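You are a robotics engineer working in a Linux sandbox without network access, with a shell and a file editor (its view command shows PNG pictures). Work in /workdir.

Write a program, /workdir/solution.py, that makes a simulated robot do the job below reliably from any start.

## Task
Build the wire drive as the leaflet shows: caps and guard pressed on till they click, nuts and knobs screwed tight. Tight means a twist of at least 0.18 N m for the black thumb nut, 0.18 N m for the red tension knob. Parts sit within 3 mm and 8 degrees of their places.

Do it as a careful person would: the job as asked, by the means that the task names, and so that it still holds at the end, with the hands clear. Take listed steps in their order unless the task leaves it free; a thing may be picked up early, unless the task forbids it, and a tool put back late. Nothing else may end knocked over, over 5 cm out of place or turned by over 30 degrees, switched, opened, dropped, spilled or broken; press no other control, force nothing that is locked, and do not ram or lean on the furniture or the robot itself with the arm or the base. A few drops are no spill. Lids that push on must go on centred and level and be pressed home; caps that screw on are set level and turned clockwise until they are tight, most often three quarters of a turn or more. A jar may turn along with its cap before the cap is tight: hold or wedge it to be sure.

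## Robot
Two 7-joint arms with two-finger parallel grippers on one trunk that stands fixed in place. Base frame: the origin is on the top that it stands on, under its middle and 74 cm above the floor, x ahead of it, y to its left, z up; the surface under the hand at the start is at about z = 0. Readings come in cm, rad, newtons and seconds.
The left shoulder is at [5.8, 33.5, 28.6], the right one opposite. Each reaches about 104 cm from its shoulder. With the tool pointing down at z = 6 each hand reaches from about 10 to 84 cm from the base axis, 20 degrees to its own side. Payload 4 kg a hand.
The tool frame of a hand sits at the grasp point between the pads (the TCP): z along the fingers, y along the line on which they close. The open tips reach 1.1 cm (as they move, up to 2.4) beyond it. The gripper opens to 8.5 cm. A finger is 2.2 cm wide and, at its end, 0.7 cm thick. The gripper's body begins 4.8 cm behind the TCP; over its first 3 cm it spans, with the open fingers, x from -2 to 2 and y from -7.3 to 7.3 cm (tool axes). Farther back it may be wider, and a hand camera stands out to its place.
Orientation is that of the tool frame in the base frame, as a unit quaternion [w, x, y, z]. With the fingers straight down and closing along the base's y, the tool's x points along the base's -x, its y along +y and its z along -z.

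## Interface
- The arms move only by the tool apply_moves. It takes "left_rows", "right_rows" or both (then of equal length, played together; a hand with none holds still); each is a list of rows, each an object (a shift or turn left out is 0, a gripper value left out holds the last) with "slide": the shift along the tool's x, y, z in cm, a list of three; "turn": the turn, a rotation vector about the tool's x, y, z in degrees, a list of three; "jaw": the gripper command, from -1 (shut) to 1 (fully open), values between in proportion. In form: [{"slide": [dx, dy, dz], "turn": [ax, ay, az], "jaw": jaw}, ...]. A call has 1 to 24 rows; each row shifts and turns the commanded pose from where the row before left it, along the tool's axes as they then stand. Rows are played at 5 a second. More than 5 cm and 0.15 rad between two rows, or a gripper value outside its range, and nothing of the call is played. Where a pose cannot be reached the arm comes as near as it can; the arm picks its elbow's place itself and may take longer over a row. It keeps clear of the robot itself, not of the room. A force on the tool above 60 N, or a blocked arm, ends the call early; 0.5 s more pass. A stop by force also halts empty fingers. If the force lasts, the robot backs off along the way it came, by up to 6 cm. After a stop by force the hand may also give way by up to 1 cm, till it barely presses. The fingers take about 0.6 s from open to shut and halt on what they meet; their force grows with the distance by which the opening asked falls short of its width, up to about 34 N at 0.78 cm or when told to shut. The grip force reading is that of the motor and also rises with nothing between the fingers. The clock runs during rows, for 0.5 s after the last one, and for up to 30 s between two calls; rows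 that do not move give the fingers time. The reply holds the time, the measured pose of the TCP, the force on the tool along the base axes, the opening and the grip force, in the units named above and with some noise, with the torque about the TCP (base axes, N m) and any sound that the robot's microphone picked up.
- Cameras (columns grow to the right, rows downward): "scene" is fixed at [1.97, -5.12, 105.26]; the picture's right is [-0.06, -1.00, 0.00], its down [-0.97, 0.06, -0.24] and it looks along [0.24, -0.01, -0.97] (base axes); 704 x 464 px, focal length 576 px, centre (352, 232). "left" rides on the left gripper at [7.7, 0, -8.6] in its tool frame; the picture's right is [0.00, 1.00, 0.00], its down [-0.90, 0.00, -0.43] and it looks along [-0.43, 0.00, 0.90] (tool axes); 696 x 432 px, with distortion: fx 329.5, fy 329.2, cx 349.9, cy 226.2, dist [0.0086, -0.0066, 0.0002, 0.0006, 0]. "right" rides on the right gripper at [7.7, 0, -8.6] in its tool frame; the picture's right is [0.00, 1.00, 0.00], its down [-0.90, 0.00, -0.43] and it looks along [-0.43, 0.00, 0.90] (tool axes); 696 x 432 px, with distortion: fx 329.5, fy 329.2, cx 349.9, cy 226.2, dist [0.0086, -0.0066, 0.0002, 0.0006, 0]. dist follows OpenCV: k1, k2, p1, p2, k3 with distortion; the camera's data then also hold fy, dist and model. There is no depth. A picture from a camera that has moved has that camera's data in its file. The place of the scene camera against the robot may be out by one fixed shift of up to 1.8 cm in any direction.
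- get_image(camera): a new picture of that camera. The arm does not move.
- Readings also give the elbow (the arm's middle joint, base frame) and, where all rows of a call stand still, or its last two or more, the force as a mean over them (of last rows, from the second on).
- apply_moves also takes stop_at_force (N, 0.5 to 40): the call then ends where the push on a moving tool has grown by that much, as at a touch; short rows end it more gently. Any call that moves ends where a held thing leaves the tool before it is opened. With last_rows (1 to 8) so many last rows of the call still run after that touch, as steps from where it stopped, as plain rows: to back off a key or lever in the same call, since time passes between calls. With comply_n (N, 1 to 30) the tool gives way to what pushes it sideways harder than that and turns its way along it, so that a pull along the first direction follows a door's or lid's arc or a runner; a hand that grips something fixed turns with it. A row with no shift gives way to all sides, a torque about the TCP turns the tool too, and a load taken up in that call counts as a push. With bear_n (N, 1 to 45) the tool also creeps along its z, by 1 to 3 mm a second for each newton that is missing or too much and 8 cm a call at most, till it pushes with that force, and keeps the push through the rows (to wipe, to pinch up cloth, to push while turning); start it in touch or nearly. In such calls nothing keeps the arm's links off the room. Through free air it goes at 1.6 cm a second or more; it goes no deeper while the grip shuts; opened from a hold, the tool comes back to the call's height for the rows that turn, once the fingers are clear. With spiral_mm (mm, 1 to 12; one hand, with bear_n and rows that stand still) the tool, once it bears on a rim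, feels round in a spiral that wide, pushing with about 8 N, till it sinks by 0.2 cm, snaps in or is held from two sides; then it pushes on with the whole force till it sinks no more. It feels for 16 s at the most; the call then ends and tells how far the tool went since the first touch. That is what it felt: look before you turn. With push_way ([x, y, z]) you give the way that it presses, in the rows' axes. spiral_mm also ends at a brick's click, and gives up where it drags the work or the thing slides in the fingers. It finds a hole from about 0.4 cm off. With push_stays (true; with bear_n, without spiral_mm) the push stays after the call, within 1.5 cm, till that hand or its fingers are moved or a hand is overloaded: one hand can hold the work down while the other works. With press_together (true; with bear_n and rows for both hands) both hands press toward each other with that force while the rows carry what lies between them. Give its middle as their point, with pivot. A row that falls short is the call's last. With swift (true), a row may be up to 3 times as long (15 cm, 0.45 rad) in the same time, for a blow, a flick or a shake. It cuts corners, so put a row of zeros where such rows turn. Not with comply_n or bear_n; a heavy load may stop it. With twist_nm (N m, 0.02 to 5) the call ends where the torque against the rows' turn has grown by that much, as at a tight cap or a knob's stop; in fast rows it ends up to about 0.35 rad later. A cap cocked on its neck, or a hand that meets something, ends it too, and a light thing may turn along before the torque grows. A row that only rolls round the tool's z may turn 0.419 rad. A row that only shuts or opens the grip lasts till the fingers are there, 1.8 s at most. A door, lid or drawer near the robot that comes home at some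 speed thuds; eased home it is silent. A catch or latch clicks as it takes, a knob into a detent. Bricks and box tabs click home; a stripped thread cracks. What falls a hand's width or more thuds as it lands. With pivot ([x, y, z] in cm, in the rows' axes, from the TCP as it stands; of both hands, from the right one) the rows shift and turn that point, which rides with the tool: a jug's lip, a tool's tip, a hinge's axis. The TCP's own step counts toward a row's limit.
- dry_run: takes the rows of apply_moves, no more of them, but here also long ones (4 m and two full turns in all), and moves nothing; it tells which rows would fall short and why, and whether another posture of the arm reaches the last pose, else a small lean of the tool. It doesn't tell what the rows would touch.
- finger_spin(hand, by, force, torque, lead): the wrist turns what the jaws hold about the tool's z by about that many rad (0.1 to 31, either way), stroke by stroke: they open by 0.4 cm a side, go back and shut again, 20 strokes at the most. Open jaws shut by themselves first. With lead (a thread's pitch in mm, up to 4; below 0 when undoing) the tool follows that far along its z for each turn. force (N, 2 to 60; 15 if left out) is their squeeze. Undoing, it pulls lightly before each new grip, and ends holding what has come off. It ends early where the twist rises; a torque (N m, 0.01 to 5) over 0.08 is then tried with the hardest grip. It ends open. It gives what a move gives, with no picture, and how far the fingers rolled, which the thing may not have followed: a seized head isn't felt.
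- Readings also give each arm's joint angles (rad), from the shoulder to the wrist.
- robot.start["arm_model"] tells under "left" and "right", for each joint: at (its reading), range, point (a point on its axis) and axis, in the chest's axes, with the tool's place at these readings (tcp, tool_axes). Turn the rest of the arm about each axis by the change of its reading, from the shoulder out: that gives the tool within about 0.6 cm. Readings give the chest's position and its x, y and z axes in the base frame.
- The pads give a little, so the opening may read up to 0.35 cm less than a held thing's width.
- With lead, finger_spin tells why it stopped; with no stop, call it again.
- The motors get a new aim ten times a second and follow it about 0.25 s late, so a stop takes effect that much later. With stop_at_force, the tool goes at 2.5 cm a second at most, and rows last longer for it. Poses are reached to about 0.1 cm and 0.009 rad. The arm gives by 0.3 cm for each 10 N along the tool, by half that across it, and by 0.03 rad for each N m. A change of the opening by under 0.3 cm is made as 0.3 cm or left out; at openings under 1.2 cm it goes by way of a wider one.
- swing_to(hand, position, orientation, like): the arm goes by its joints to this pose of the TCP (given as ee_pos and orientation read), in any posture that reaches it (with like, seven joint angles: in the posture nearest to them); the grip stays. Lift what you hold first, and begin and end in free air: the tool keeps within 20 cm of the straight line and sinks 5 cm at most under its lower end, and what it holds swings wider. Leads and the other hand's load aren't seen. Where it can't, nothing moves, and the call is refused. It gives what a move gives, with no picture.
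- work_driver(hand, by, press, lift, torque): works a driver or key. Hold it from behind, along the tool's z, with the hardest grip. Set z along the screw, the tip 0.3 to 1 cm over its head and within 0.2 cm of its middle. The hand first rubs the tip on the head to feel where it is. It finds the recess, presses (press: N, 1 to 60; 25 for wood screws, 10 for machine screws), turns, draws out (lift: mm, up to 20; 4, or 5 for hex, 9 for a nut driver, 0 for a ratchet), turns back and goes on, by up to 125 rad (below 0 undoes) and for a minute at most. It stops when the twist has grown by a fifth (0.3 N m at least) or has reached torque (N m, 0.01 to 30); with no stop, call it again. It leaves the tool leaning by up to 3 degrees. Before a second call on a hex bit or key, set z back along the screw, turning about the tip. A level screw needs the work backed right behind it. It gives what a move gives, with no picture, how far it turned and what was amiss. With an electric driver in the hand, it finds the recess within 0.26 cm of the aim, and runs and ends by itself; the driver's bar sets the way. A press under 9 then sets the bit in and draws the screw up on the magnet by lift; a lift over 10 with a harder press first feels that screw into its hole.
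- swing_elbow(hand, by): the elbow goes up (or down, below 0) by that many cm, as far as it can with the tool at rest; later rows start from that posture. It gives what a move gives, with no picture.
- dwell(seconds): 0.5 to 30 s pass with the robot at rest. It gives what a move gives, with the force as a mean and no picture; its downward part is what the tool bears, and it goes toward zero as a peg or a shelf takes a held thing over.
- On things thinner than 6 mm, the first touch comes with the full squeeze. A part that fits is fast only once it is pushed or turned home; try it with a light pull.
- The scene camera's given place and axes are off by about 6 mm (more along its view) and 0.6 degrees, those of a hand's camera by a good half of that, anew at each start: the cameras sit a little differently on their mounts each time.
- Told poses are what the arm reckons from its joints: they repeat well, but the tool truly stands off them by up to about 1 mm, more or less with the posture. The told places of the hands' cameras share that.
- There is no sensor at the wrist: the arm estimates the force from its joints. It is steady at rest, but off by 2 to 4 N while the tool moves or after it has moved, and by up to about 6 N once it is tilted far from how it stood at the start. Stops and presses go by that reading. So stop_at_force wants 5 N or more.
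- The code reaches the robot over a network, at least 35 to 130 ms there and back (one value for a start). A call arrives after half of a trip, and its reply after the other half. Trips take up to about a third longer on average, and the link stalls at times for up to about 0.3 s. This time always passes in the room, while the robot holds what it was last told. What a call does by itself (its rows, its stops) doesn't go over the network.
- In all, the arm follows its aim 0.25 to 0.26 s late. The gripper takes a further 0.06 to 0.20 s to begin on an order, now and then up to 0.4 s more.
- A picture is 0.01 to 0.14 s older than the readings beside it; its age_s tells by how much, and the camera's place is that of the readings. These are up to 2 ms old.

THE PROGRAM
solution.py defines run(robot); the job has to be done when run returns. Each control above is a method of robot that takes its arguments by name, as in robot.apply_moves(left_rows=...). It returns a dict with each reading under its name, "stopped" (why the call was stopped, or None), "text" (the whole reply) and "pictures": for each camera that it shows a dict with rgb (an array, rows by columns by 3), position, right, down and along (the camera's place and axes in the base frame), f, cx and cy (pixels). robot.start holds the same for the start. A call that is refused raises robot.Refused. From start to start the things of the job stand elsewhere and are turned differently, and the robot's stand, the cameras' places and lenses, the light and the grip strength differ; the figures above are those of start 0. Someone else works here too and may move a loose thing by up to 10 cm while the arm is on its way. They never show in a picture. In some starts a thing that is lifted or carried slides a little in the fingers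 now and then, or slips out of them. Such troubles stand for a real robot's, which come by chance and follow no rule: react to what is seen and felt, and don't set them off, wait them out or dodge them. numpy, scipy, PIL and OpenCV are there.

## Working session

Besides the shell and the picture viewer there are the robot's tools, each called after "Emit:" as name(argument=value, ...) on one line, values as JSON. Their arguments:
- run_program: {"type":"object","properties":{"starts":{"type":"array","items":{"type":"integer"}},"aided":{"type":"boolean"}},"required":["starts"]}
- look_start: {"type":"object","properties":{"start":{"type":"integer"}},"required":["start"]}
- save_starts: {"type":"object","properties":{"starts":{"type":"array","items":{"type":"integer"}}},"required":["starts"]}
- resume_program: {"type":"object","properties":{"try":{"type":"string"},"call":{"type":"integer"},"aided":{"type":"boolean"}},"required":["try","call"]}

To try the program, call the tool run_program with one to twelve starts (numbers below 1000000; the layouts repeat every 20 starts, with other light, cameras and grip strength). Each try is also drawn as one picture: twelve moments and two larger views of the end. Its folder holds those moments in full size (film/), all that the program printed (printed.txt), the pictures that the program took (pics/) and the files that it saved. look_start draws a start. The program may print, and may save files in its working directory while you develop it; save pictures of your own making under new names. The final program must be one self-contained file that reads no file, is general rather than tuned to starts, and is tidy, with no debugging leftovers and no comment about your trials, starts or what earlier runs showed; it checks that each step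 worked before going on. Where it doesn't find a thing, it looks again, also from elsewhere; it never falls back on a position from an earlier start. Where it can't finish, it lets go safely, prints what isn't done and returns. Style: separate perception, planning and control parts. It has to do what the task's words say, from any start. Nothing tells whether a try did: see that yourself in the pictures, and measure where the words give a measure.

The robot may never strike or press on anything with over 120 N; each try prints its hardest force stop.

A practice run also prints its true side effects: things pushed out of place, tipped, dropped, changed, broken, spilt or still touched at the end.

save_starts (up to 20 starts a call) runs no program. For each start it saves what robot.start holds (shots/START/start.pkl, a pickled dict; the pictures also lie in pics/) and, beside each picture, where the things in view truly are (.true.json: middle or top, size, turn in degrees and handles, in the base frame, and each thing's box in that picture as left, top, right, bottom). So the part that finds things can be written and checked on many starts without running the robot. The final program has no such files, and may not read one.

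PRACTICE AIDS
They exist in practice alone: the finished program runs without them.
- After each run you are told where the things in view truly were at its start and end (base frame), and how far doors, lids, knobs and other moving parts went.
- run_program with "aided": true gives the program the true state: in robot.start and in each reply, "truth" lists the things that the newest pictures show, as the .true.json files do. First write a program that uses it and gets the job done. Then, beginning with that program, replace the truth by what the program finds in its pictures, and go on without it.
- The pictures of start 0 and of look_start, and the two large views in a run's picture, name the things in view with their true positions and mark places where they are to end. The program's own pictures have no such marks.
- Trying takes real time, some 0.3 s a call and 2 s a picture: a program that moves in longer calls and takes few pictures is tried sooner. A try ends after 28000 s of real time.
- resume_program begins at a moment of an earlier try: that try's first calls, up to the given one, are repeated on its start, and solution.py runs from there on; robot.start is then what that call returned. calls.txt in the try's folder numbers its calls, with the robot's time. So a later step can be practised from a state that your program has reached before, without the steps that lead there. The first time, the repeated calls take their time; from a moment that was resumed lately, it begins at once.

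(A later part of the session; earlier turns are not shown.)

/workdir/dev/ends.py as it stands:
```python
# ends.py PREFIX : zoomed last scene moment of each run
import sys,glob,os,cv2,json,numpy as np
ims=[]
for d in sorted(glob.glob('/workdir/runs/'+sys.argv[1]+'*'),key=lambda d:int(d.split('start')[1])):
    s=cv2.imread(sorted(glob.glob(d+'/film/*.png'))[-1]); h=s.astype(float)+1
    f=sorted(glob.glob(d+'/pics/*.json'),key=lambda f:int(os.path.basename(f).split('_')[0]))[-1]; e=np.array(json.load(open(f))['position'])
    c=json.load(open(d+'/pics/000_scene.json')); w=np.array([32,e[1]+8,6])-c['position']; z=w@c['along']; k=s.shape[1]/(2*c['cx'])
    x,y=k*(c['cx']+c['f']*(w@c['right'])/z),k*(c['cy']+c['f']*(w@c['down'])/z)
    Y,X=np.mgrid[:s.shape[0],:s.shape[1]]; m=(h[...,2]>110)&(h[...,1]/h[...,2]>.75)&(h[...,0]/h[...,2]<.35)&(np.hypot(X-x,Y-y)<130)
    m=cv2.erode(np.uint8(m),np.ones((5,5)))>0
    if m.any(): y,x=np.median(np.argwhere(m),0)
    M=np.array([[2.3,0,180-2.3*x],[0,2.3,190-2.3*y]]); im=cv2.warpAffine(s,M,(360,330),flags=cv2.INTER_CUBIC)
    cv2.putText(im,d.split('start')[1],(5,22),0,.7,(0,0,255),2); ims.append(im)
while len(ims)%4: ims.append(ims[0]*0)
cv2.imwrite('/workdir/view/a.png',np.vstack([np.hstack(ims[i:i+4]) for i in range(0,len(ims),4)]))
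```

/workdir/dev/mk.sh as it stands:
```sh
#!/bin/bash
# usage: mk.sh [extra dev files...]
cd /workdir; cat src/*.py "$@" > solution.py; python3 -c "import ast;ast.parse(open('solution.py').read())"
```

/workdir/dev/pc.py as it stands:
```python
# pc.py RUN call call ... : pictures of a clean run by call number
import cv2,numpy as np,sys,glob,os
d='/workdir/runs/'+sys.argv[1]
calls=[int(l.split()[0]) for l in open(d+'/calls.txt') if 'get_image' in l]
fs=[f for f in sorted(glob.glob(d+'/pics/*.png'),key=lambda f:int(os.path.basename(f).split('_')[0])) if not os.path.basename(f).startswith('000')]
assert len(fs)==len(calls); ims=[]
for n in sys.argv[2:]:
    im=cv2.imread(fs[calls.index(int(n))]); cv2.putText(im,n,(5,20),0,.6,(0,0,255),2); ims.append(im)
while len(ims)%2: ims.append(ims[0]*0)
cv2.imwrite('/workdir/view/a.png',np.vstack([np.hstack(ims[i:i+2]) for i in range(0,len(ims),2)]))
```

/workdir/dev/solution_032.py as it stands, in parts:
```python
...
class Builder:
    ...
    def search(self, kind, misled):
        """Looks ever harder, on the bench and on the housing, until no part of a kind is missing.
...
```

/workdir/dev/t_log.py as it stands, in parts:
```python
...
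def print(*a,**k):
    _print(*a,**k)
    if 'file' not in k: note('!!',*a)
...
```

View /workdir/view/a.png

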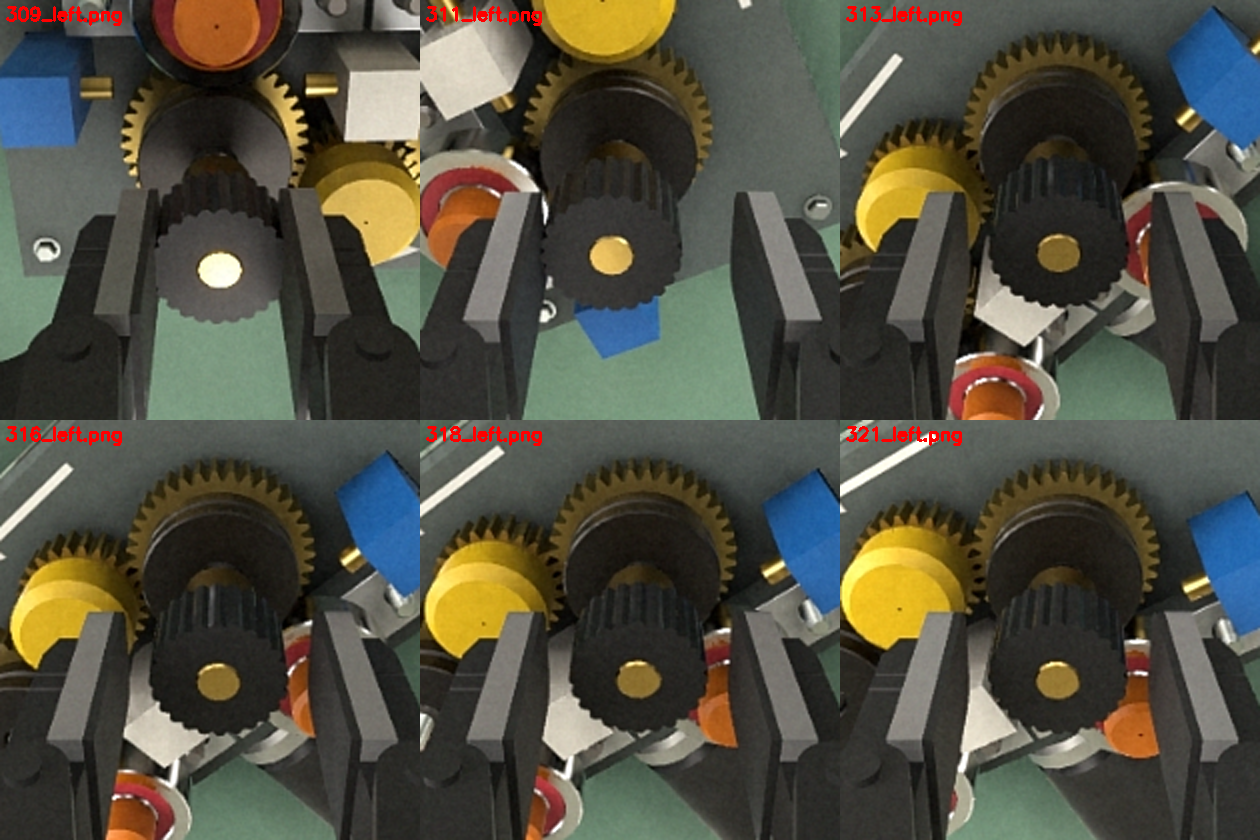

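```bash
cd /workdir; cat > solution.py <<'EOF'
def show(tag, r):
    print(tag, r.get("clock"), r.get("stopped"), r.get("left_ee_pos"), r.get("left_gripper_width"), r.get("left_contact_force"), r.get("left_joint angles"))
def run(robot):
    r = robot.finger_spin(hand="left", by=20, force=15, torque=0.3, lead=1.0)
    show("spin", r)
    print(r["text"][:260])
EOF
```

```text
(no output)
```

Emit:
resume_program(try="032_start74", call=266)

```text
start 74: the program ran to its end; ended at 528 s after 1 calls; force stops 0; side effects: none; picture: runs/034_start74/film.png
truly, at the start (base frame, cm): small gear middle [25.2, 23.3, 0.6], turned 50.0 degrees; blue wire guide middle [50.1, 6.6, 2.0], turned 144.0 degrees; white wire guide middle [30.2, 40.0, 2.0], turned -175.0 degrees; green wire guide middle [12.8, 23.6, 2.0], turned -143.0 degrees; large gear middle [33.7, 32.1, 0.6], turned 134.0 degrees; grooved feed roll middle [5.8, 13.2, 0.6], turned -2.0 degrees; pressure arm middle [39.9, -18.0, 1.6], turned 9.0 degrees; pressure roll middle [12.0, 5.0, 0.6], turned -81.0 degrees; large gear middle [18.5, 6.2, 0.6], turned 110.0 degrees; grooved feed roll middle [45.0, 17.8, 0.6], turned 67.0 degrees; pressure arm middle [16.9, -18.3, 1.6], turned 75.0 degrees; pressure roll middle [16.5, -6.6, 0.6], turned -52.0 degrees; gear guard middle [31.2, -16.9, 0.7], turned -108.0 degrees; black thumb nut middle [14.9, 15.9, 1.5], turned 147.0 degrees; axle cap middle [38.3, -12.1, 0.6], turned 150.0 degrees; red tension knob middle [44.2, -9.3, 1.1], turned 51.0 degrees
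truly, at the end (base frame, cm): small gear middle [29.6, 4.1, 5.0], turned -42.0 degrees; blue wire guide middle [32.9, 11.5, 5.6], turned 90.0 degrees; white wire guide middle [32.9, 4.0, 5.6], turned 90.0 degrees; green wire guide middle [32.9, -3.5, 5.6], turned -89.0 degrees; large gear middle [31.0, 7.6, 5.0], turned 44.0 degrees; grooved feed roll middle [31.0, 0.4, 6.2], turned 26.0 degrees; pressure arm middle [34.8, 7.6, 6.0], turned 90.0 degrees; pressure roll middle [34.8, 7.6, 6.2], turned -82.0 degrees; large gear middle [31.0, 0.4, 5.0], turned 66.0 degrees; grooved feed roll middle [31.0, 7.7, 6.2], turned 53.0 degrees; pressure arm middle [34.8, 0.4, 6.0], turned -90.0 degrees; pressure roll middle [34.8, 0.4, 6.2], turned -96.0 degrees; gear guard middle [29.6, 4.0, 6.3], turned -136.0 degrees; black thumb nut middle [14.9, 15.9, 1.5], turned 147.0 degrees; axle cap middle [34.8, 7.6, 7.5], turned 120.0 degrees; red tension knob middle [44.2, -9.3, 1.1], turned 51.0 degrees
spin 528.5 the grip shut on nothing [30.47, 8.64, 11.71] 0.0 [-1.3, 0.4, 0.2] [0.433, 0.417, -0.459, 2.112, 0.307, 0.663, 0.487]
clock: 528.5
left_ee_pos: [30.47, 8.64, 11.71]
left_orientation: [0.003, -0.702, 0.713, -0.006]
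left_contact_force: [-1.3, 0.4, 0.2]
left_mean force: [-1.38, 0.47, 0.16]
left_moment: [0.0, -0.38, -0.11]
left_gripper_width: 0.0
left_finger_force: 31.9
left_join
```

```bash
cd /workdir; cp dev/solution_032.py solution.py; cat > dev/g5.py <<'EOF'
import glob,re,numpy as np
np.set_printoptions(precision=2,suppress=True)
rows=[]
def parse(l):
    m=re.search(r'\[([-\d. ]+)\] h(-?\d+) w([\d.]+) F \[([^\]]+)\]',l); return np.array(m[1].split(),float),np.array(m[4].split(','),float)
for f in sorted(sum([glob.glob('/workdir/runs/%s*/trace.txt'%b) for b in ('020','024','025','027','031')],[])):
    L=[l for l in open(f).read().split('\n') if l.startswith(' #') and 'picture' not in l]
    for i,l in enumerate(L):
        if ' finge ' in l and 'bear_n' in L[i-1]:
            p,F=parse(L[i-1]); q,G=parse(l); rows.append([*(q-p),*F,*G,'stopped' in l])
            if np.hypot(*(q-p)[:2])>.25 or 'stopped' in l: print(f.split('/')[-2],q-p,F,G,l.split('stopped')[-1][:50] if 'stopped' in l else '')
A=np.array(rows); print(len(A),'mean',A.mean(0),'sd',A.std(0)); print(np.corrcoef(A[:,[0,1,3,4]].T)); print(np.percentile(np.hypot(A[:,0],A[:,1]),[50,80,95]),np.percentile(np.hypot(A[:,3],A[:,4]),[50,80,95]))
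EOF
python3 dev/g5.py
```

```text
143 mean [ 0.01  0.01 -0.21  0.28 -0.78  3.57  0.06 -0.09  0.14  0.  ] sd [0.07 0.07 0.08 3.8  3.29 3.24 1.23 1.18 1.04 0.  ]
[[ 1.   -0.13  0.06  0.09]
 [-0.13  1.    0.18  0.14]
 [ 0.06  0.18  1.   -0.05]
 [ 0.09  0.14 -0.05  1.  ]]
[0.08 0.13 0.19] [ 2.82  5.98 11.58]
```

```bash
cd /workdir; dev/mk.sh; md5sum solution.py dev/solution_032.py
```

```text
6051f98bc00361a66c76aed0aed0b627  solution.py
6051f98bc00361a66c76aed0aed0b627  dev/solution_032.py
```

Emit:
run_program(starts=[84,85,86,87,88,89,90,91,92,93,94,95])

```text
start 84: the program ran to its end; ended at 1627 s after 452 calls; force stops 0; side effects: none; picture: runs/035_start84/film.png
truly, at the start (base frame, cm): small gear middle [17.1, 14.9, 0.6], turned -32.0 degrees; blue wire guide middle [32.9, 21.1, 2.0], turned -127.0 degrees; white wire guide middle [33.3, 11.0, 2.0], turned -35.0 degrees; green wire guide middle [20.3, 4.5, 2.0], turned 122.0 degrees; large gear middle [41.8, 27.2, 0.6], turned 49.0 degrees; grooved feed roll middle [10.9, 4.3, 0.6], turned -11.0 degrees; pressure arm middle [17.7, -28.1, 1.6], turned -164.0 degrees; pressure roll middle [27.7, -22.9, 0.6], turned -30.0 degrees; large gear middle [26.3, 30.4, 0.6], turned -155.0 degrees; grooved feed roll middle [49.3, 20.2, 0.6], turned -93.0 degrees; pressure arm middle [30.0, -36.6, 1.6], turned 53.0 degrees; pressure roll middle [22.1, -3.4, 0.6], turned 29.0 degrees; gear guard middle [43.8, -32.3, 0.7], turned -45.0 degrees; black thumb nut middle [49.4, 13.2, 1.5], turned -138.0 degrees; axle cap middle [12.8, -11.2, 0.6], turned -141.0 degrees; red tension knob middle [18.1, -10.3, 1.1], turned 16.0 degrees
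truly, at the end (base frame, cm): small gear middle [29.6, -6.0, 5.0], turned -6.0 degrees; blue wire guide middle [32.9, 1.5, 5.6], turned 90.0 degrees; white wire guide middle [32.8, -6.0, 5.6], turned -90.0 degrees; green wire guide middle [32.9, -13.5, 5.6], turned 90.0 degrees; large gear middle [31.0, -2.4, 5.0], turned -26.0 degrees; grooved feed roll middle [31.0, -9.6, 6.2], turned 153.0 degrees; pressure arm middle [34.8, -2.4, 6.0], turned -90.0 degrees; pressure roll middle [34.8, -9.6, 6.2], turned -87.0 degrees; large gear middle [31.0, -9.6, 5.0], turned -94.0 degrees; grooved feed roll middle [31.0, -2.4, 6.2], turned -116.0 degrees; pressure arm middle [34.8, -9.5, 6.0], turned -90.0 degrees; pressure roll middle [34.8, -2.5, 6.2], turned -5.0 degrees; gear guard middle [29.6, -6.0, 6.3], turned -46.0 degrees; black thumb nut middle [31.0, -2.4, 8.3], turned -148.0 degrees; axle cap middle [34.8, -2.4, 7.5], turned -7.0 degrees; red tension knob middle [34.7, 0.3, 7.7], turned -28.0 degrees
large gear: the part slipped out of the fingers
pressure arm: the part slipped out of the fingers
grooved feed roll: the part slipped out of the fingers
red tension knob: the part slipped out of the fingers
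The wire drive is built.

start 85: the program ran to its end; ended at 1564 s after 409 calls; force stops 0; side effects: none; picture: runs/035_start85/film.png
truly, at the start (base frame, cm): small gear middle [20.8, -19.3, 0.6], turned -51.0 degrees; blue wire guide middle [33.9, 5.2, 2.0], turned 4.0 degrees; white wire guide middle [26.4, 7.7, 2.0], turned 36.0 degrees; green wire guide middle [46.9, 8.8, 2.0], turned 27.0 degrees; large gear middle [31.4, 23.9, 0.6], turned 99.0 degrees; grooved feed roll middle [38.8, 20.5, 0.6], turned 165.0 degrees; pressure arm middle [60.3, -39.9, 1.6], turned 161.0 degrees; pressure roll middle [40.2, -51.3, 0.6], turned 45.0 degrees; large gear middle [19.5, -6.1, 0.6], turned 61.0 degrees; grooved feed roll middle [39.9, 2.6, 0.6], turned -100.0 degrees; pressure arm middle [35.3, -33.0, 1.6], turned -114.0 degrees; pressure roll middle [45.7, -39.0, 0.6], turned 50.0 degrees; gear guard middle [23.5, -35.4, 0.7], turned -17.0 degrees; black thumb nut middle [46.4, -1.7, 1.5], turned 44.0 degrees; axle cap middle [24.6, -44.5, 0.6], turned -78.0 degrees; red tension knob middle [54.2, -48.7, 1.1], turned 120.0 degrees
truly, at the end (base frame, cm): small gear middle [29.6, -16.0, 5.0], turned 46.0 degrees; blue wire guide middle [32.9, -8.5, 5.6], turned -90.0 degrees; white wire guide middle [32.9, -16.0, 5.6], turned 90.0 degrees; green wire guide middle [32.9, -23.5, 5.6], turned -90.0 degrees; large gear middle [31.0, -12.4, 5.0], turned 24.0 degrees; grooved feed roll middle [31.0, -12.4, 6.2], turned 154.0 degrees; pressure arm middle [34.8, -19.6, 6.0], turned -90.0 degrees; pressure roll middle [34.8, -19.6, 6.2], turned 95.0 degrees; large gear middle [31.0, -19.6, 5.0], turned 105.0 degrees; grooved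 feed roll middle [31.0, -19.6, 6.2], turned 153.0 degrees; pressure arm middle [34.8, -12.4, 6.0], turned -90.0 degrees; pressure roll middle [34.9, -12.4, 6.2], turned 33.0 degrees; gear guard middle [29.6, -16.0, 6.3], turned 120.0 degrees; black thumb nut middle [31.0, -12.4, 8.3], turned -94.0 degrees; axle cap middle [34.8, -19.6, 7.5], turned -167.0 degrees; red tension knob middle [34.8, -9.7, 7.7], turned -45.0 degrees
small gear: the part slipped out of the fingers
pressure arm: the part slipped out of the fingers
pressure arm: there is no way to take the part
The wire drive is built.

start 86: the program ran to its end; ended at 1437 s after 368 calls; force stops 0; side effects: none; picture: runs/035_start86/film.png
truly, at the start (base frame, cm): small gear middle [23.8, 13.0, 0.6], turned 54.0 degrees; blue wire guide middle [39.6, 12.1, 2.0], turned -53.0 degrees; white wire guide middle [16.6, -1.8, 2.0], turned 125.0 degrees; green wire guide middle [36.8, 23.9, 2.0], turned 159.0 degrees; large gear middle [12.9, 24.9, 0.6], turned 26.0 degrees; grooved feed roll middle [33.8, 17.3, 0.6], turned -130.0 degrees; pressure arm middle [37.4, -43.5, 1.6], turned -162.0 degrees; pressure roll middle [40.7, -27.3, 0.6], turned -18.0 degrees; large gear middle [50.5, 14.8, 0.6], turned -153.0 degrees; grooved feed roll middle [20.5, 30.3, 0.6], turned 12.0 degrees; pressure arm middle [15.5, -42.5, 1.6], turned 143.0 degrees; pressure roll middle [33.9, -37.5, 0.6], turned 112.0 degrees; gear guard middle [5.8, -22.9, 0.7], turned -96.0 degrees; black thumb nut middle [16.1, 17.8, 1.5], turned 38.0 degrees; axle cap middle [48.3, -37.3, 0.6], turned 85.0 degrees; red tension knob middle [30.6, -27.4, 1.1], turned -133.0 degrees
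truly, at the end (base frame, cm): small gear middle [24.6, -11.0, 5.0], turned 100.0 degrees; blue wire guide middle [27.8, -3.5, 5.6], turned -90.0 degrees; white wire guide middle [27.9, -11.0, 5.6], turned 90.0 degrees; green wire guide middle [27.9, -18.5, 5.6], turned 90.0 degrees; large gear middle [26.0, -14.6, 5.0], turned 117.0 degrees; grooved feed roll middle [26.0, -7.4, 6.2], turned -145.0 degrees; pressure arm middle [29.8, -7.4, 6.0], turned -90.0 degrees; pressure roll middle [29.8, -14.6, 6.2], turned -2.0 degrees; large gear middle [26.0, -7.4, 5.0], turned -153.0 degrees; grooved feed roll middle [26.0, -14.6, 6.2], turned -6.0 degrees; pressure arm middle [29.8, -14.6, 6.0], turned 90.0 degrees; pressure roll middle [29.9, -7.4, 6.2], turned 97.0 degrees; gear guard middle [24.6, -11.0, 6.3], turned -66.0 degrees; black thumb nut middle [26.0, -14.6, 8.3], turned -156.0 degrees; axle cap middle [29.8, -7.4, 7.5], turned 84.0 degrees; red tension knob middle [29.8, -4.7, 7.7], turned -22.0 degrees
The wire drive is built.

start 87: the program ran to its end; ended at 1450 s after 357 calls; force stops 0; side effects: none; picture: runs/035_start87/film.png
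truly, at the start (base frame, cm): small gear middle [13.0, -13.1, 0.6], turned 104.0 degrees; blue wire guide middle [18.7, 2.0, 2.0], turned 31.0 degrees; white wire guide middle [19.9, 19.9, 2.0], turned 79.0 degrees; green wire guide middle [44.5, 12.0, 2.0], turned 5.0 degrees; large gear middle [20.0, -7.5, 0.6], turned 175.0 degrees; grooved feed roll middle [47.0, 25.7, 0.6], turned 129.0 degrees; pressure arm middle [43.8, -34.2, 1.6], turned -73.0 degrees; pressure roll middle [24.7, -42.4, 0.6], turned 23.0 degrees; large gear middle [32.5, 27.3, 0.6], turned -122.0 degrees; grooved feed roll middle [34.8, 8.2, 0.6], turned 173.0 degrees; pressure arm middle [54.5, -42.9, 1.6], turned -14.0 degrees; pressure roll middle [37.1, -43.2, 0.6], turned -124.0 degrees; black thumb nut middle [19.0, 11.9, 1.5], turned -38.0 degrees; axle cap middle [45.7, -24.7, 0.6], turned -164.0 degrees; red tension knob middle [16.3, -33.2, 1.1], turned 120.0 degrees; black thumb nut middle [38.7, 30.6, 1.5], turned 30.0 degrees
truly, at the end (base frame, cm): small gear middle [29.6, -6.0, 5.0], turned -91.0 degrees; blue wire guide middle [32.9, 1.5, 5.6], turned 91.0 degrees; white wire guide middle [32.8, -6.0, 5.6], turned -90.0 degrees; green wire guide middle [32.9, -13.5, 5.6], turned -90.0 degrees; large gear middle [31.0, -9.6, 5.0], turned -125.0 degrees; grooved feed roll middle [31.0, -2.4, 6.2], turned 95.0 degrees; pressure arm middle [34.8, -2.4, 6.0], turned 90.0 degrees; pressure roll middle [34.8, -9.6, 6.2], turned -157.0 degrees; large gear middle [31.0, -2.4, 5.0], turned 164.0 degrees; grooved feed roll middle [31.0, -9.6, 6.2], turned 97.0 degrees; pressure arm middle [34.8, -9.6, 6.0], turned 90.0 degrees; pressure roll middle [34.8, -2.5, 6.2], turned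 -125.0 degrees; gear guard middle [29.6, -6.0, 6.3], turned 35.0 degrees; black thumb nut middle [31.0, -9.6, 8.3], turned -6.0 degrees; axle cap middle [34.8, -9.6, 7.5], turned -179.0 degrees; red tension knob middle [34.8, 0.3, 7.7], turned -24.0 degrees
The wire drive is built.

start 88: the program ran to its end; ended at 1552 s after 409 calls; force stops 0; side effects: none; picture: runs/035_start88/film.png
truly, at the start (base frame, cm): small gear middle [34.3, 25.2, 0.6], turned -62.0 degrees; blue wire guide middle [49.6, 35.8, 2.0], turned 136.0 degrees; white wire guide middle [32.5, 19.7, 2.0], turned -48.0 degrees; green wire guide middle [29.1, 31.5, 2.0], turned 79.0 degrees; large gear middle [18.6, -11.5, 0.6], turned -43.0 degrees; grooved feed roll middle [19.9, 12.6, 0.6], turned 62.0 degrees; pressure arm middle [40.6, -23.0, 1.6], turned 125.0 degrees; pressure roll middle [10.0, -20.1, 0.6], turned -55.0 degrees; large gear middle [37.6, 34.3, 0.6], turned -43.0 degrees; grooved feed roll middle [21.4, 22.5, 0.6], turned -78.0 degrees; pressure arm middle [36.3, -30.9, 1.6], turned 28.0 degrees; pressure roll middle [33.0, -47.8, 0.6], turned 47.0 degrees; gear guard middle [25.5, -25.2, 0.7], turned 145.0 degrees; black thumb nut middle [41.8, 13.2, 1.5], turned 161.0 degrees; axle cap middle [41.5, -16.6, 0.6], turned 88.0 degrees; red tension knob middle [55.4, -23.0, 1.1], turned 121.0 degrees
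truly, at the end (base frame, cm): small gear middle [29.5, -1.0, 5.0], turned -45.0 degrees; blue wire guide middle [32.9, 6.5, 5.6], turned 89.0 degrees; white wire guide middle [32.8, -1.0, 5.6], turned -90.0 degrees; green wire guide middle [32.8, -8.5, 5.6], turned -90.0 degrees; large gear middle [31.0, -4.6, 5.0], turned -14.0 degrees; grooved feed roll middle [31.0, -4.6, 6.2], turned -151.0 degrees; pressure arm middle [34.8, 2.7, 6.0], turned -90.0 degrees; pressure roll middle [34.8, -4.5, 6.2], turned 20.0 degrees; large gear middle [31.0, 2.6, 5.0], turned -134.0 degrees; grooved feed roll middle [31.0, 2.6, 6.2], turned 53.0 degrees; pressure arm middle [34.8, -4.5, 6.0], turned 90.0 degrees; pressure roll middle [34.8, 2.7, 6.2], turned 60.0 degrees; gear guard middle [29.6, -1.0, 6.3], turned -97.0 degrees; black thumb nut middle [31.0, 2.6, 8.3], turned 152.0 degrees; axle cap middle [34.8, 2.7, 7.5], turned 58.0 degrees; red tension knob middle [34.7, 5.3, 7.7], turned 152.0 degrees
black thumb nut: the part slipped out of the fingers
The wire drive is built.

start 89: the program ran to its end; ended at 1402 s after 355 calls; force stops 0; side effects: none; picture: runs/035_start89/film.png
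truly, at the start (base frame, cm): small gear middle [25.4, 23.4, 0.6], turned -89.0 degrees; blue wire guide middle [31.5, 12.7, 2.0], turned 86.0 degrees; white wire guide middle [35.0, 26.1, 2.0], turned 13.0 degrees; green wire guide middle [54.1, 18.2, 2.0], turned -48.0 degrees; large gear middle [12.0, -9.9, 0.6], turned -163.0 degrees; grooved feed roll middle [33.1, 5.4, 0.6], turned 89.0 degrees; pressure arm middle [40.9, -47.7, 1.6], turned 138.0 degrees; pressure roll middle [56.6, -42.6, 0.6], turned 138.0 degrees; large gear middle [40.5, 7.7, 0.6], turned 62.0 degrees; grooved feed roll middle [23.6, 14.2, 0.6], turned -145.0 degrees; pressure arm middle [15.6, -23.9, 1.6], turned -7.0 degrees; pressure roll middle [50.6, -51.5, 0.6], turned 179.0 degrees; gear guard middle [22.6, -35.9, 0.7], turned -97.0 degrees; black thumb nut middle [39.8, 18.1, 1.5], turned -41.0 degrees; axle cap middle [41.8, -33.5, 0.6], turned 54.0 degrees; red tension knob middle [43.6, -40.0, 1.1], turned 154.0 degrees
truly, at the end (base frame, cm): small gear middle [29.6, -11.0, 5.0], turned 180.0 degrees; blue wire guide middle [32.9, -3.5, 5.6], turned 91.0 degrees; white wire guide middle [32.9, -11.0, 5.6], turned -90.0 degrees; green wire guide middle [32.9, -18.5, 5.6], turned 90.0 degrees; large gear middle [31.0, -7.4, 5.0], turned -178.0 degrees; grooved feed roll middle [31.0, -7.4, 6.2], turned 92.0 degrees; pressure arm middle [34.8, -7.4, 6.0], turned -90.0 degrees; pressure roll middle [34.8, -14.6, 6.2], turned 167.0 degrees; large gear middle [31.0, -14.6, 5.0], turned 2.0 degrees; grooved feed roll middle [31.0, -14.6, 6.2], turned 122.0 degrees; pressure arm middle [34.8, -14.6, 6.0], turned -90.0 degrees; pressure roll middle [34.8, -7.4, 6.2], turned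 176.0 degrees; gear guard middle [29.6, -11.0, 6.3], turned -157.0 degrees; black thumb nut middle [31.0, -14.6, 8.3], turned -42.0 degrees; axle cap middle [34.8, -7.4, 7.5], turned 53.0 degrees; red tension knob middle [34.8, -4.7, 7.7], turned -23.0 degrees
The wire drive is built.

start 90: the program ran to its end; ended at 1469 s after 389 calls; force stops 0; side effects: none; picture: runs/035_start90/film.png
truly, at the start (base frame, cm): blue wire guide middle [24.1, 17.3, 2.0], turned -76.0 degrees; white wire guide middle [25.4, 9.9, 2.0], turned -71.0 degrees; green wire guide middle [37.8, 8.4, 2.0], turned -60.0 degrees; large gear middle [19.3, 2.1, 0.6], turned -129.0 degrees; grooved feed roll middle [45.1, 35.0, 0.6], turned 101.0 degrees; pressure arm middle [49.5, -43.2, 1.6], turned -144.0 degrees; pressure roll middle [36.2, -31.5, 0.6], turned -153.0 degrees; large gear middle [49.3, 14.2, 0.6], turned 134.0 degrees; grooved feed roll middle [51.9, 28.4, 0.6], turned -65.0 degrees; pressure arm middle [16.7, -12.3, 1.6], turned -16.0 degrees; pressure roll middle [22.5, -44.7, 0.6], turned 130.0 degrees; gear guard middle [36.3, -20.6, 0.7], turned -156.0 degrees; black thumb nut middle [38.1, 30.3, 1.5], turned 12.0 degrees; axle cap middle [20.6, -22.0, 0.6], turned -105.0 degrees; red tension knob middle [38.6, -38.7, 1.1], turned 18.0 degrees; axle cap middle [49.2, -26.8, 0.6], turned -84.0 degrees
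truly, at the end (base frame, cm): small gear middle [29.6, -6.0, 5.0], turned 158.0 degrees; blue wire guide middle [32.8, 1.5, 5.6], turned -90.0 degrees; white wire guide middle [32.8, -6.0, 5.6], turned -90.0 degrees; green wire guide middle [32.8, -13.4, 5.6], turned -90.0 degrees; large gear middle [31.0, -9.6, 5.0], turned -159.0 degrees; grooved feed roll middle [31.0, -2.4, 6.2], turned 58.0 degrees; pressure arm middle [34.8, -2.3, 6.0], turned -90.0 degrees; pressure roll middle [34.8, -2.3, 6.2], turned 174.0 degrees; large gear middle [31.0, -2.4, 5.0], turned 45.0 degrees; grooved feed roll middle [31.0, -9.6, 6.2], turned 159.0 degrees; pressure arm middle [34.8, -9.5, 6.0], turned -90.0 degrees; pressure roll middle [34.8, -9.5, 6.2], turned -54.0 degrees; gear guard middle [29.6, -6.0, 6.3], turned 144.0 degrees; black thumb nut middle [31.0, -2.4, 8.3], turned -19.0 degrees; axle cap middle [34.8, -9.5, 7.5], turned -1.0 degrees; red tension knob middle [34.7, 0.3, 7.7], turned 149.0 degrees
black thumb nut: the fingers did not close on the part
The wire drive is built.

start 91: the program ran to its end; ended at 1551 s after 408 calls; force stops 0; side effects: none; picture: runs/035_start91/film.png
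truly, at the start (base frame, cm): small gear middle [33.8, 18.2, 0.6], turned -97.0 degrees; blue wire guide middle [47.0, 19.8, 2.0], turned -170.0 degrees; green wire guide middle [37.1, 34.3, 2.0], turned -99.0 degrees; large gear middle [13.9, 10.9, 0.6], turned -62.0 degrees; grooved feed roll middle [27.4, 27.3, 0.6], turned 119.0 degrees; pressure arm middle [20.2, 3.1, 1.6], turned 151.0 degrees; pressure roll middle [32.6, -37.3, 0.6], turned -170.0 degrees; large gear middle [45.0, 26.4, 0.6], turned 25.0 degrees; grooved feed roll middle [30.9, 33.8, 0.6], turned 15.0 degrees; pressure arm middle [41.1, -11.7, 1.6], turned 67.0 degrees; pressure roll middle [27.9, -12.8, 0.6], turned -148.0 degrees; gear guard middle [26.1, -24.2, 0.7], turned -38.0 degrees; black thumb nut middle [43.0, 36.7, 1.5], turned -137.0 degrees; axle cap middle [48.3, -18.0, 0.6], turned 45.0 degrees; red tension knob middle [17.6, -3.6, 1.1], turned -19.0 degrees; black thumb nut middle [54.0, 34.0, 1.5], turned -82.0 degrees
truly, at the end (base frame, cm): small gear middle [29.6, 4.0, 5.0], turned -12.0 degrees; blue wire guide middle [32.9, 11.5, 5.6], turned -90.0 degrees; white wire guide middle [32.8, 4.0, 5.6], turned 90.0 degrees; green wire guide middle [32.8, -3.5, 5.6], turned 90.0 degrees; large gear middle [31.0, 0.4, 5.0], turned -46.0 degrees; grooved feed roll middle [31.0, 0.4, 6.2], turned -126.0 degrees; pressure arm middle [34.8, 7.6, 6.0], turned 90.0 degrees; pressure roll middle [34.8, 7.6, 6.2], turned 174.0 degrees; large gear middle [31.0, 7.6, 5.0], turned -50.0 degrees; grooved feed roll middle [31.0, 7.6, 6.2], turned -27.0 degrees; pressure arm middle [34.8, 0.4, 6.0], turned 90.0 degrees; pressure roll middle [34.8, 0.5, 6.2], turned -173.0 degrees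; gear guard middle [29.6, 4.0, 6.3], turned 152.0 degrees; black thumb nut middle [31.0, 7.6, 8.3], turned -160.0 degrees; red tension knob middle [34.7, -2.3, 7.7], turned -24.0 degrees; black thumb nut middle [31.0, 0.4, 8.3], turned -107.0 degrees
blue wire guide: the part slipped out of the fingers
small gear: the part slipped out of the fingers
gear guard: the part slipped out of the fingers
The wire drive is built.

start 92: the program ran to its end; ended at 1620 s after 446 calls; force stops 0; side effects: none; picture: runs/035_start92/film.png
truly, at the start (base frame, cm): small gear middle [17.3, 30.5, 0.6], turned -4.0 degrees; blue wire guide middle [42.5, 42.9, 2.0], turned 38.0 degrees; white wire guide middle [21.8, 48.6, 2.0], turned -15.0 degrees; green wire guide middle [43.4, 48.6, 2.0], turned 17.0 degrees; large gear middle [9.9, 22.6, 0.6], turned -19.0 degrees; grooved feed roll middle [14.3, 12.0, 0.6], turned -27.0 degrees; pressure arm middle [41.4, -4.8, 1.6], turned -70.0 degrees; pressure roll middle [25.0, -20.7, 0.6], turned -96.0 degrees; large gear middle [27.2, 36.3, 0.6], turned -85.0 degrees; grooved feed roll middle [46.0, 33.5, 0.6], turned 50.0 degrees; pressure arm middle [34.1, -3.4, 1.6], turned 72.0 degrees; pressure roll middle [19.5, -4.5, 0.6], turned -171.0 degrees; gear guard middle [13.0, -5.2, 0.7], turned -141.0 degrees; black thumb nut middle [33.3, 47.2, 1.5], turned -127.0 degrees; red tension knob middle [33.9, -30.8, 1.1], turned -39.0 degrees; black thumb nut middle [30.9, 59.8, 1.5], turned -36.0 degrees
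truly, at the end (base frame, cm): small gear middle [29.6, 14.0, 5.0], turned -18.0 degrees; blue wire guide middle [32.9, 21.5, 5.6], turned -90.0 degrees; white wire guide middle [32.9, 14.0, 5.6], turned -90.0 degrees; green wire guide middle [32.9, 6.5, 5.6], turned -90.0 degrees; large gear middle [31.0, 10.4, 5.0], turned 87.0 degrees; grooved feed roll middle [31.0, 10.4, 6.2], turned -69.0 degrees; pressure arm middle [34.8, 10.5, 6.0], turned -90.0 degrees; pressure roll middle [34.8, 10.5, 6.2], turned 144.0 degrees; large gear middle [31.0, 17.6, 5.0], turned 49.0 degrees; grooved feed roll middle [31.0, 17.6, 6.2], turned 5.0 degrees; pressure arm middle [34.8, 17.6, 5.9], turned 90.0 degrees; pressure roll middle [34.8, 17.6, 6.2], turned 98.0 degrees; gear guard middle [29.6, 14.0, 6.3], turned 130.0 degrees; black thumb nut middle [31.0, 17.6, 8.3], turned 175.0 degrees; axle cap middle [34.8, 17.6, 7.4], turned -105.0 degrees; black thumb nut middle [31.0, 10.4, 8.3], turned -107.0 degrees
small gear: the part slipped out of the fingers
red tension knob: the part slipped out of the fingers
red tension knob: the part slipped out of the fingers
The wire drive is built.

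start 93: the program ran to its end; ended at 1405 s after 348 calls; force stops 0; side effects: none; picture: runs/035_start93/film.png
truly, at the start (base frame, cm): small gear middle [34.3, 5.5, 0.6], turned 177.0 degrees; blue wire guide middle [41.9, 27.9, 2.0], turned -167.0 degrees; white wire guide middle [43.8, -2.4, 2.0], turned 12.0 degrees; green wire guide middle [21.3, 11.5, 2.0], turned -178.0 degrees; large gear middle [13.6, 9.6, 0.6], turned 107.0 degrees; grooved feed roll middle [42.5, 2.7, 0.6], turned 161.0 degrees; pressure arm middle [47.0, -54.6, 1.6], turned 151.0 degrees; pressure roll middle [29.2, -29.8, 0.6], turned 112.0 degrees; large gear middle [57.7, 16.5, 0.6], turned -149.0 degrees; grooved feed roll middle [35.7, 12.8, 0.6], turned 115.0 degrees; pressure arm middle [40.7, -42.6, 1.6], turned 104.0 degrees; pressure roll middle [43.3, -34.6, 0.6], turned -5.0 degrees; gear guard middle [22.5, -12.6, 0.7], turned 179.0 degrees; black thumb nut middle [36.7, 0.5, 1.5], turned -171.0 degrees; axle cap middle [21.7, -45.8, 0.6], turned -151.0 degrees; red tension knob middle [30.2, -37.8, 1.1], turned -92.0 degrees
truly, at the end (base frame, cm): small gear middle [29.6, -16.0, 5.0], turned -137.0 degrees; blue wire guide middle [32.9, -8.5, 5.6], turned 90.0 degrees; white wire guide middle [32.8, -16.0, 5.6], turned 90.0 degrees; green wire guide middle [32.9, -23.5, 5.6], turned 90.0 degrees; large gear middle [31.0, -12.4, 5.0], turned 122.0 degrees; grooved feed roll middle [31.0, -19.6, 6.2], turned 54.0 degrees; pressure arm middle [34.8, -19.5, 6.0], turned -90.0 degrees; pressure roll middle [34.8, -19.6, 6.2], turned 5.0 degrees; large gear middle [31.0, -19.6, 5.0], turned 136.0 degrees; grooved feed roll middle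 [31.0, -12.4, 6.2], turned 117.0 degrees; pressure arm middle [34.8, -12.4, 6.0], turned -90.0 degrees; pressure roll middle [34.8, -12.4, 6.2], turned -20.0 degrees; gear guard middle [29.6, -16.0, 6.3], turned 165.0 degrees; black thumb nut middle [31.0, -12.4, 8.3], turned -157.0 degrees; axle cap middle [34.8, -19.5, 7.5], turned 14.0 degrees; red tension knob middle [34.8, -22.3, 7.7], turned 179.0 degrees
The wire drive is built.

start 94: the program ran to its end; ended at 1421 s after 360 calls; force stops 0; side effects: none; picture: runs/035_start94/film.png
truly, at the start (base frame, cm): small gear middle [25.2, 23.3, 0.6], turned 50.0 degrees; blue wire guide middle [50.1, 6.6, 2.0], turned 144.0 degrees; white wire guide middle [30.2, 40.0, 2.0], turned -175.0 degrees; green wire guide middle [12.8, 23.6, 2.0], turned -143.0 degrees; large gear middle [33.7, 32.1, 0.6], turned 134.0 degrees; grooved feed roll middle [5.8, 13.2, 0.6], turned -2.0 degrees; pressure arm middle [39.9, -18.0, 1.6], turned 9.0 degrees; pressure roll middle [12.0, 5.0, 0.6], turned -81.0 degrees; large gear middle [18.5, 6.2, 0.6], turned 110.0 degrees; grooved feed roll middle [45.0, 17.8, 0.6], turned 67.0 degrees; pressure arm middle [16.9, -18.3, 1.6], turned 75.0 degrees; pressure roll middle [16.5, -6.6, 0.6], turned -52.0 degrees; gear guard middle [31.2, -16.9, 0.7], turned -108.0 degrees; black thumb nut middle [14.9, 15.9, 1.5], turned 147.0 degrees; axle cap middle [38.3, -12.1, 0.6], turned 150.0 degrees; red tension knob middle [44.2, -9.3, 1.1], turned 51.0 degrees
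truly, at the end (base frame, cm): small gear middle [29.6, 4.1, 5.0], turned -42.0 degrees; blue wire guide middle [32.9, 11.6, 5.6], turned 90.0 degrees; white wire guide middle [32.8, 4.0, 5.6], turned 90.0 degrees; green wire guide middle [32.9, -3.5, 5.6], turned -90.0 degrees; large gear middle [31.0, 7.7, 5.0], turned 45.0 degrees; grooved feed roll middle [31.0, 0.4, 6.2], turned 24.0 degrees; pressure arm middle [34.8, 7.6, 6.0], turned 90.0 degrees; pressure roll middle [34.8, 7.6, 6.2], turned -81.0 degrees; large gear middle [31.0, 0.4, 5.0], turned 65.0 degrees; grooved feed roll middle [31.0, 7.6, 6.2], turned 52.0 degrees; pressure arm middle [34.8, 0.4, 6.0], turned -90.0 degrees; pressure roll middle [34.8, 0.4, 6.2], turned -96.0 degrees; gear guard middle [29.6, 4.0, 6.3], turned -137.0 degrees; black thumb nut middle [31.0, 0.4, 8.3], turned -31.0 degrees; axle cap middle [34.8, 7.6, 7.5], turned 120.0 degrees; red tension knob middle [34.7, 10.3, 7.7], turned -28.0 degrees
The wire drive is built.

start 95: the program ran to its end; ended at 1424 s after 373 calls; force stops 0; side effects: none; picture: runs/035_start95/film.png
truly, at the start (base frame, cm): small gear middle [20.7, 13.8, 0.6], turned -63.0 degrees; blue wire guide middle [43.3, 38.3, 2.0], turned 23.0 degrees; white wire guide middle [46.6, 19.1, 2.0], turned 145.0 degrees; green wire guide middle [39.8, 15.3, 2.0], turned -147.0 degrees; large gear middle [12.2, 21.5, 0.6], turned 99.0 degrees; grooved feed roll middle [31.7, 29.0, 0.6], turned 161.0 degrees; pressure arm middle [13.2, -2.3, 1.6], turned -24.0 degrees; pressure roll middle [47.4, -19.8, 0.6], turned -107.0 degrees; large gear middle [10.1, 6.1, 0.6], turned -25.0 degrees; grooved feed roll middle [29.2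, 11.5, 0.6], turned 1.0 degrees; pressure arm middle [45.9, -30.8, 1.6], turned -38.0 degrees; pressure roll middle [37.9, -22.7, 0.6], turned -43.0 degrees; gear guard middle [23.2, -35.6, 0.7], turned 64.0 degrees; black thumb nut middle [36.8, 10.9, 1.5], turned -170.0 degrees; red tension knob middle [31.1, -27.8, 1.1], turned -16.0 degrees; black thumb nut middle [29.8, 22.2, 1.5], turned 93.0 degrees
truly, at the end (base frame, cm): small gear middle [29.6, -6.0, 5.0], turned -137.0 degrees; blue wire guide middle [32.9, 1.5, 5.6], turned -90.0 degrees; white wire guide middle [32.8, -6.0, 5.6], turned 90.0 degrees; green wire guide middle [32.8, -13.5, 5.6], turned 90.0 degrees; large gear middle [31.0, -9.6, 5.0], turned -156.0 degrees; grooved feed roll middle [31.0, -2.4, 6.2], turned 129.0 degrees; pressure arm middle [34.8, -9.5, 6.0], turned -90.0 degrees; pressure roll middle [34.8, -2.4, 6.2], turned -166.0 degrees; large gear middle [31.0, -2.4, 5.0], turned -115.0 degrees; grooved feed roll middle [31.0, -9.6, 6.2], turned -93.0 degrees; pressure arm middle [34.8, -2.4, 6.0], turned 90.0 degrees; pressure roll middle [34.8, -9.5, 6.2], turned -44.0 degrees; gear guard middle [29.5, -6.0, 6.3], turned -165.0 degrees; black thumb nut middle [31.0, -2.4, 8.3], turned -180.0 degrees; axle cap middle [34.8, -9.5, 7.5], turned 15.0 degrees; red tension knob middle [34.7, -12.3, 7.7], turned -26.0 degrees
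pressure arm: the fingers did not close on the part
The wire drive is built.
```

```bash
cd /workdir && md5sum solution.py && python3 dev/ends.py 035 && ls -la view/a.png && wc -l solution.py
```

```text
6051f98bc00361a66c76aed0aed0b627  solution.py
-rw-r--r-- 1 agent agent 1406151 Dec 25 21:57 view/a.png
2482 solution.py
```

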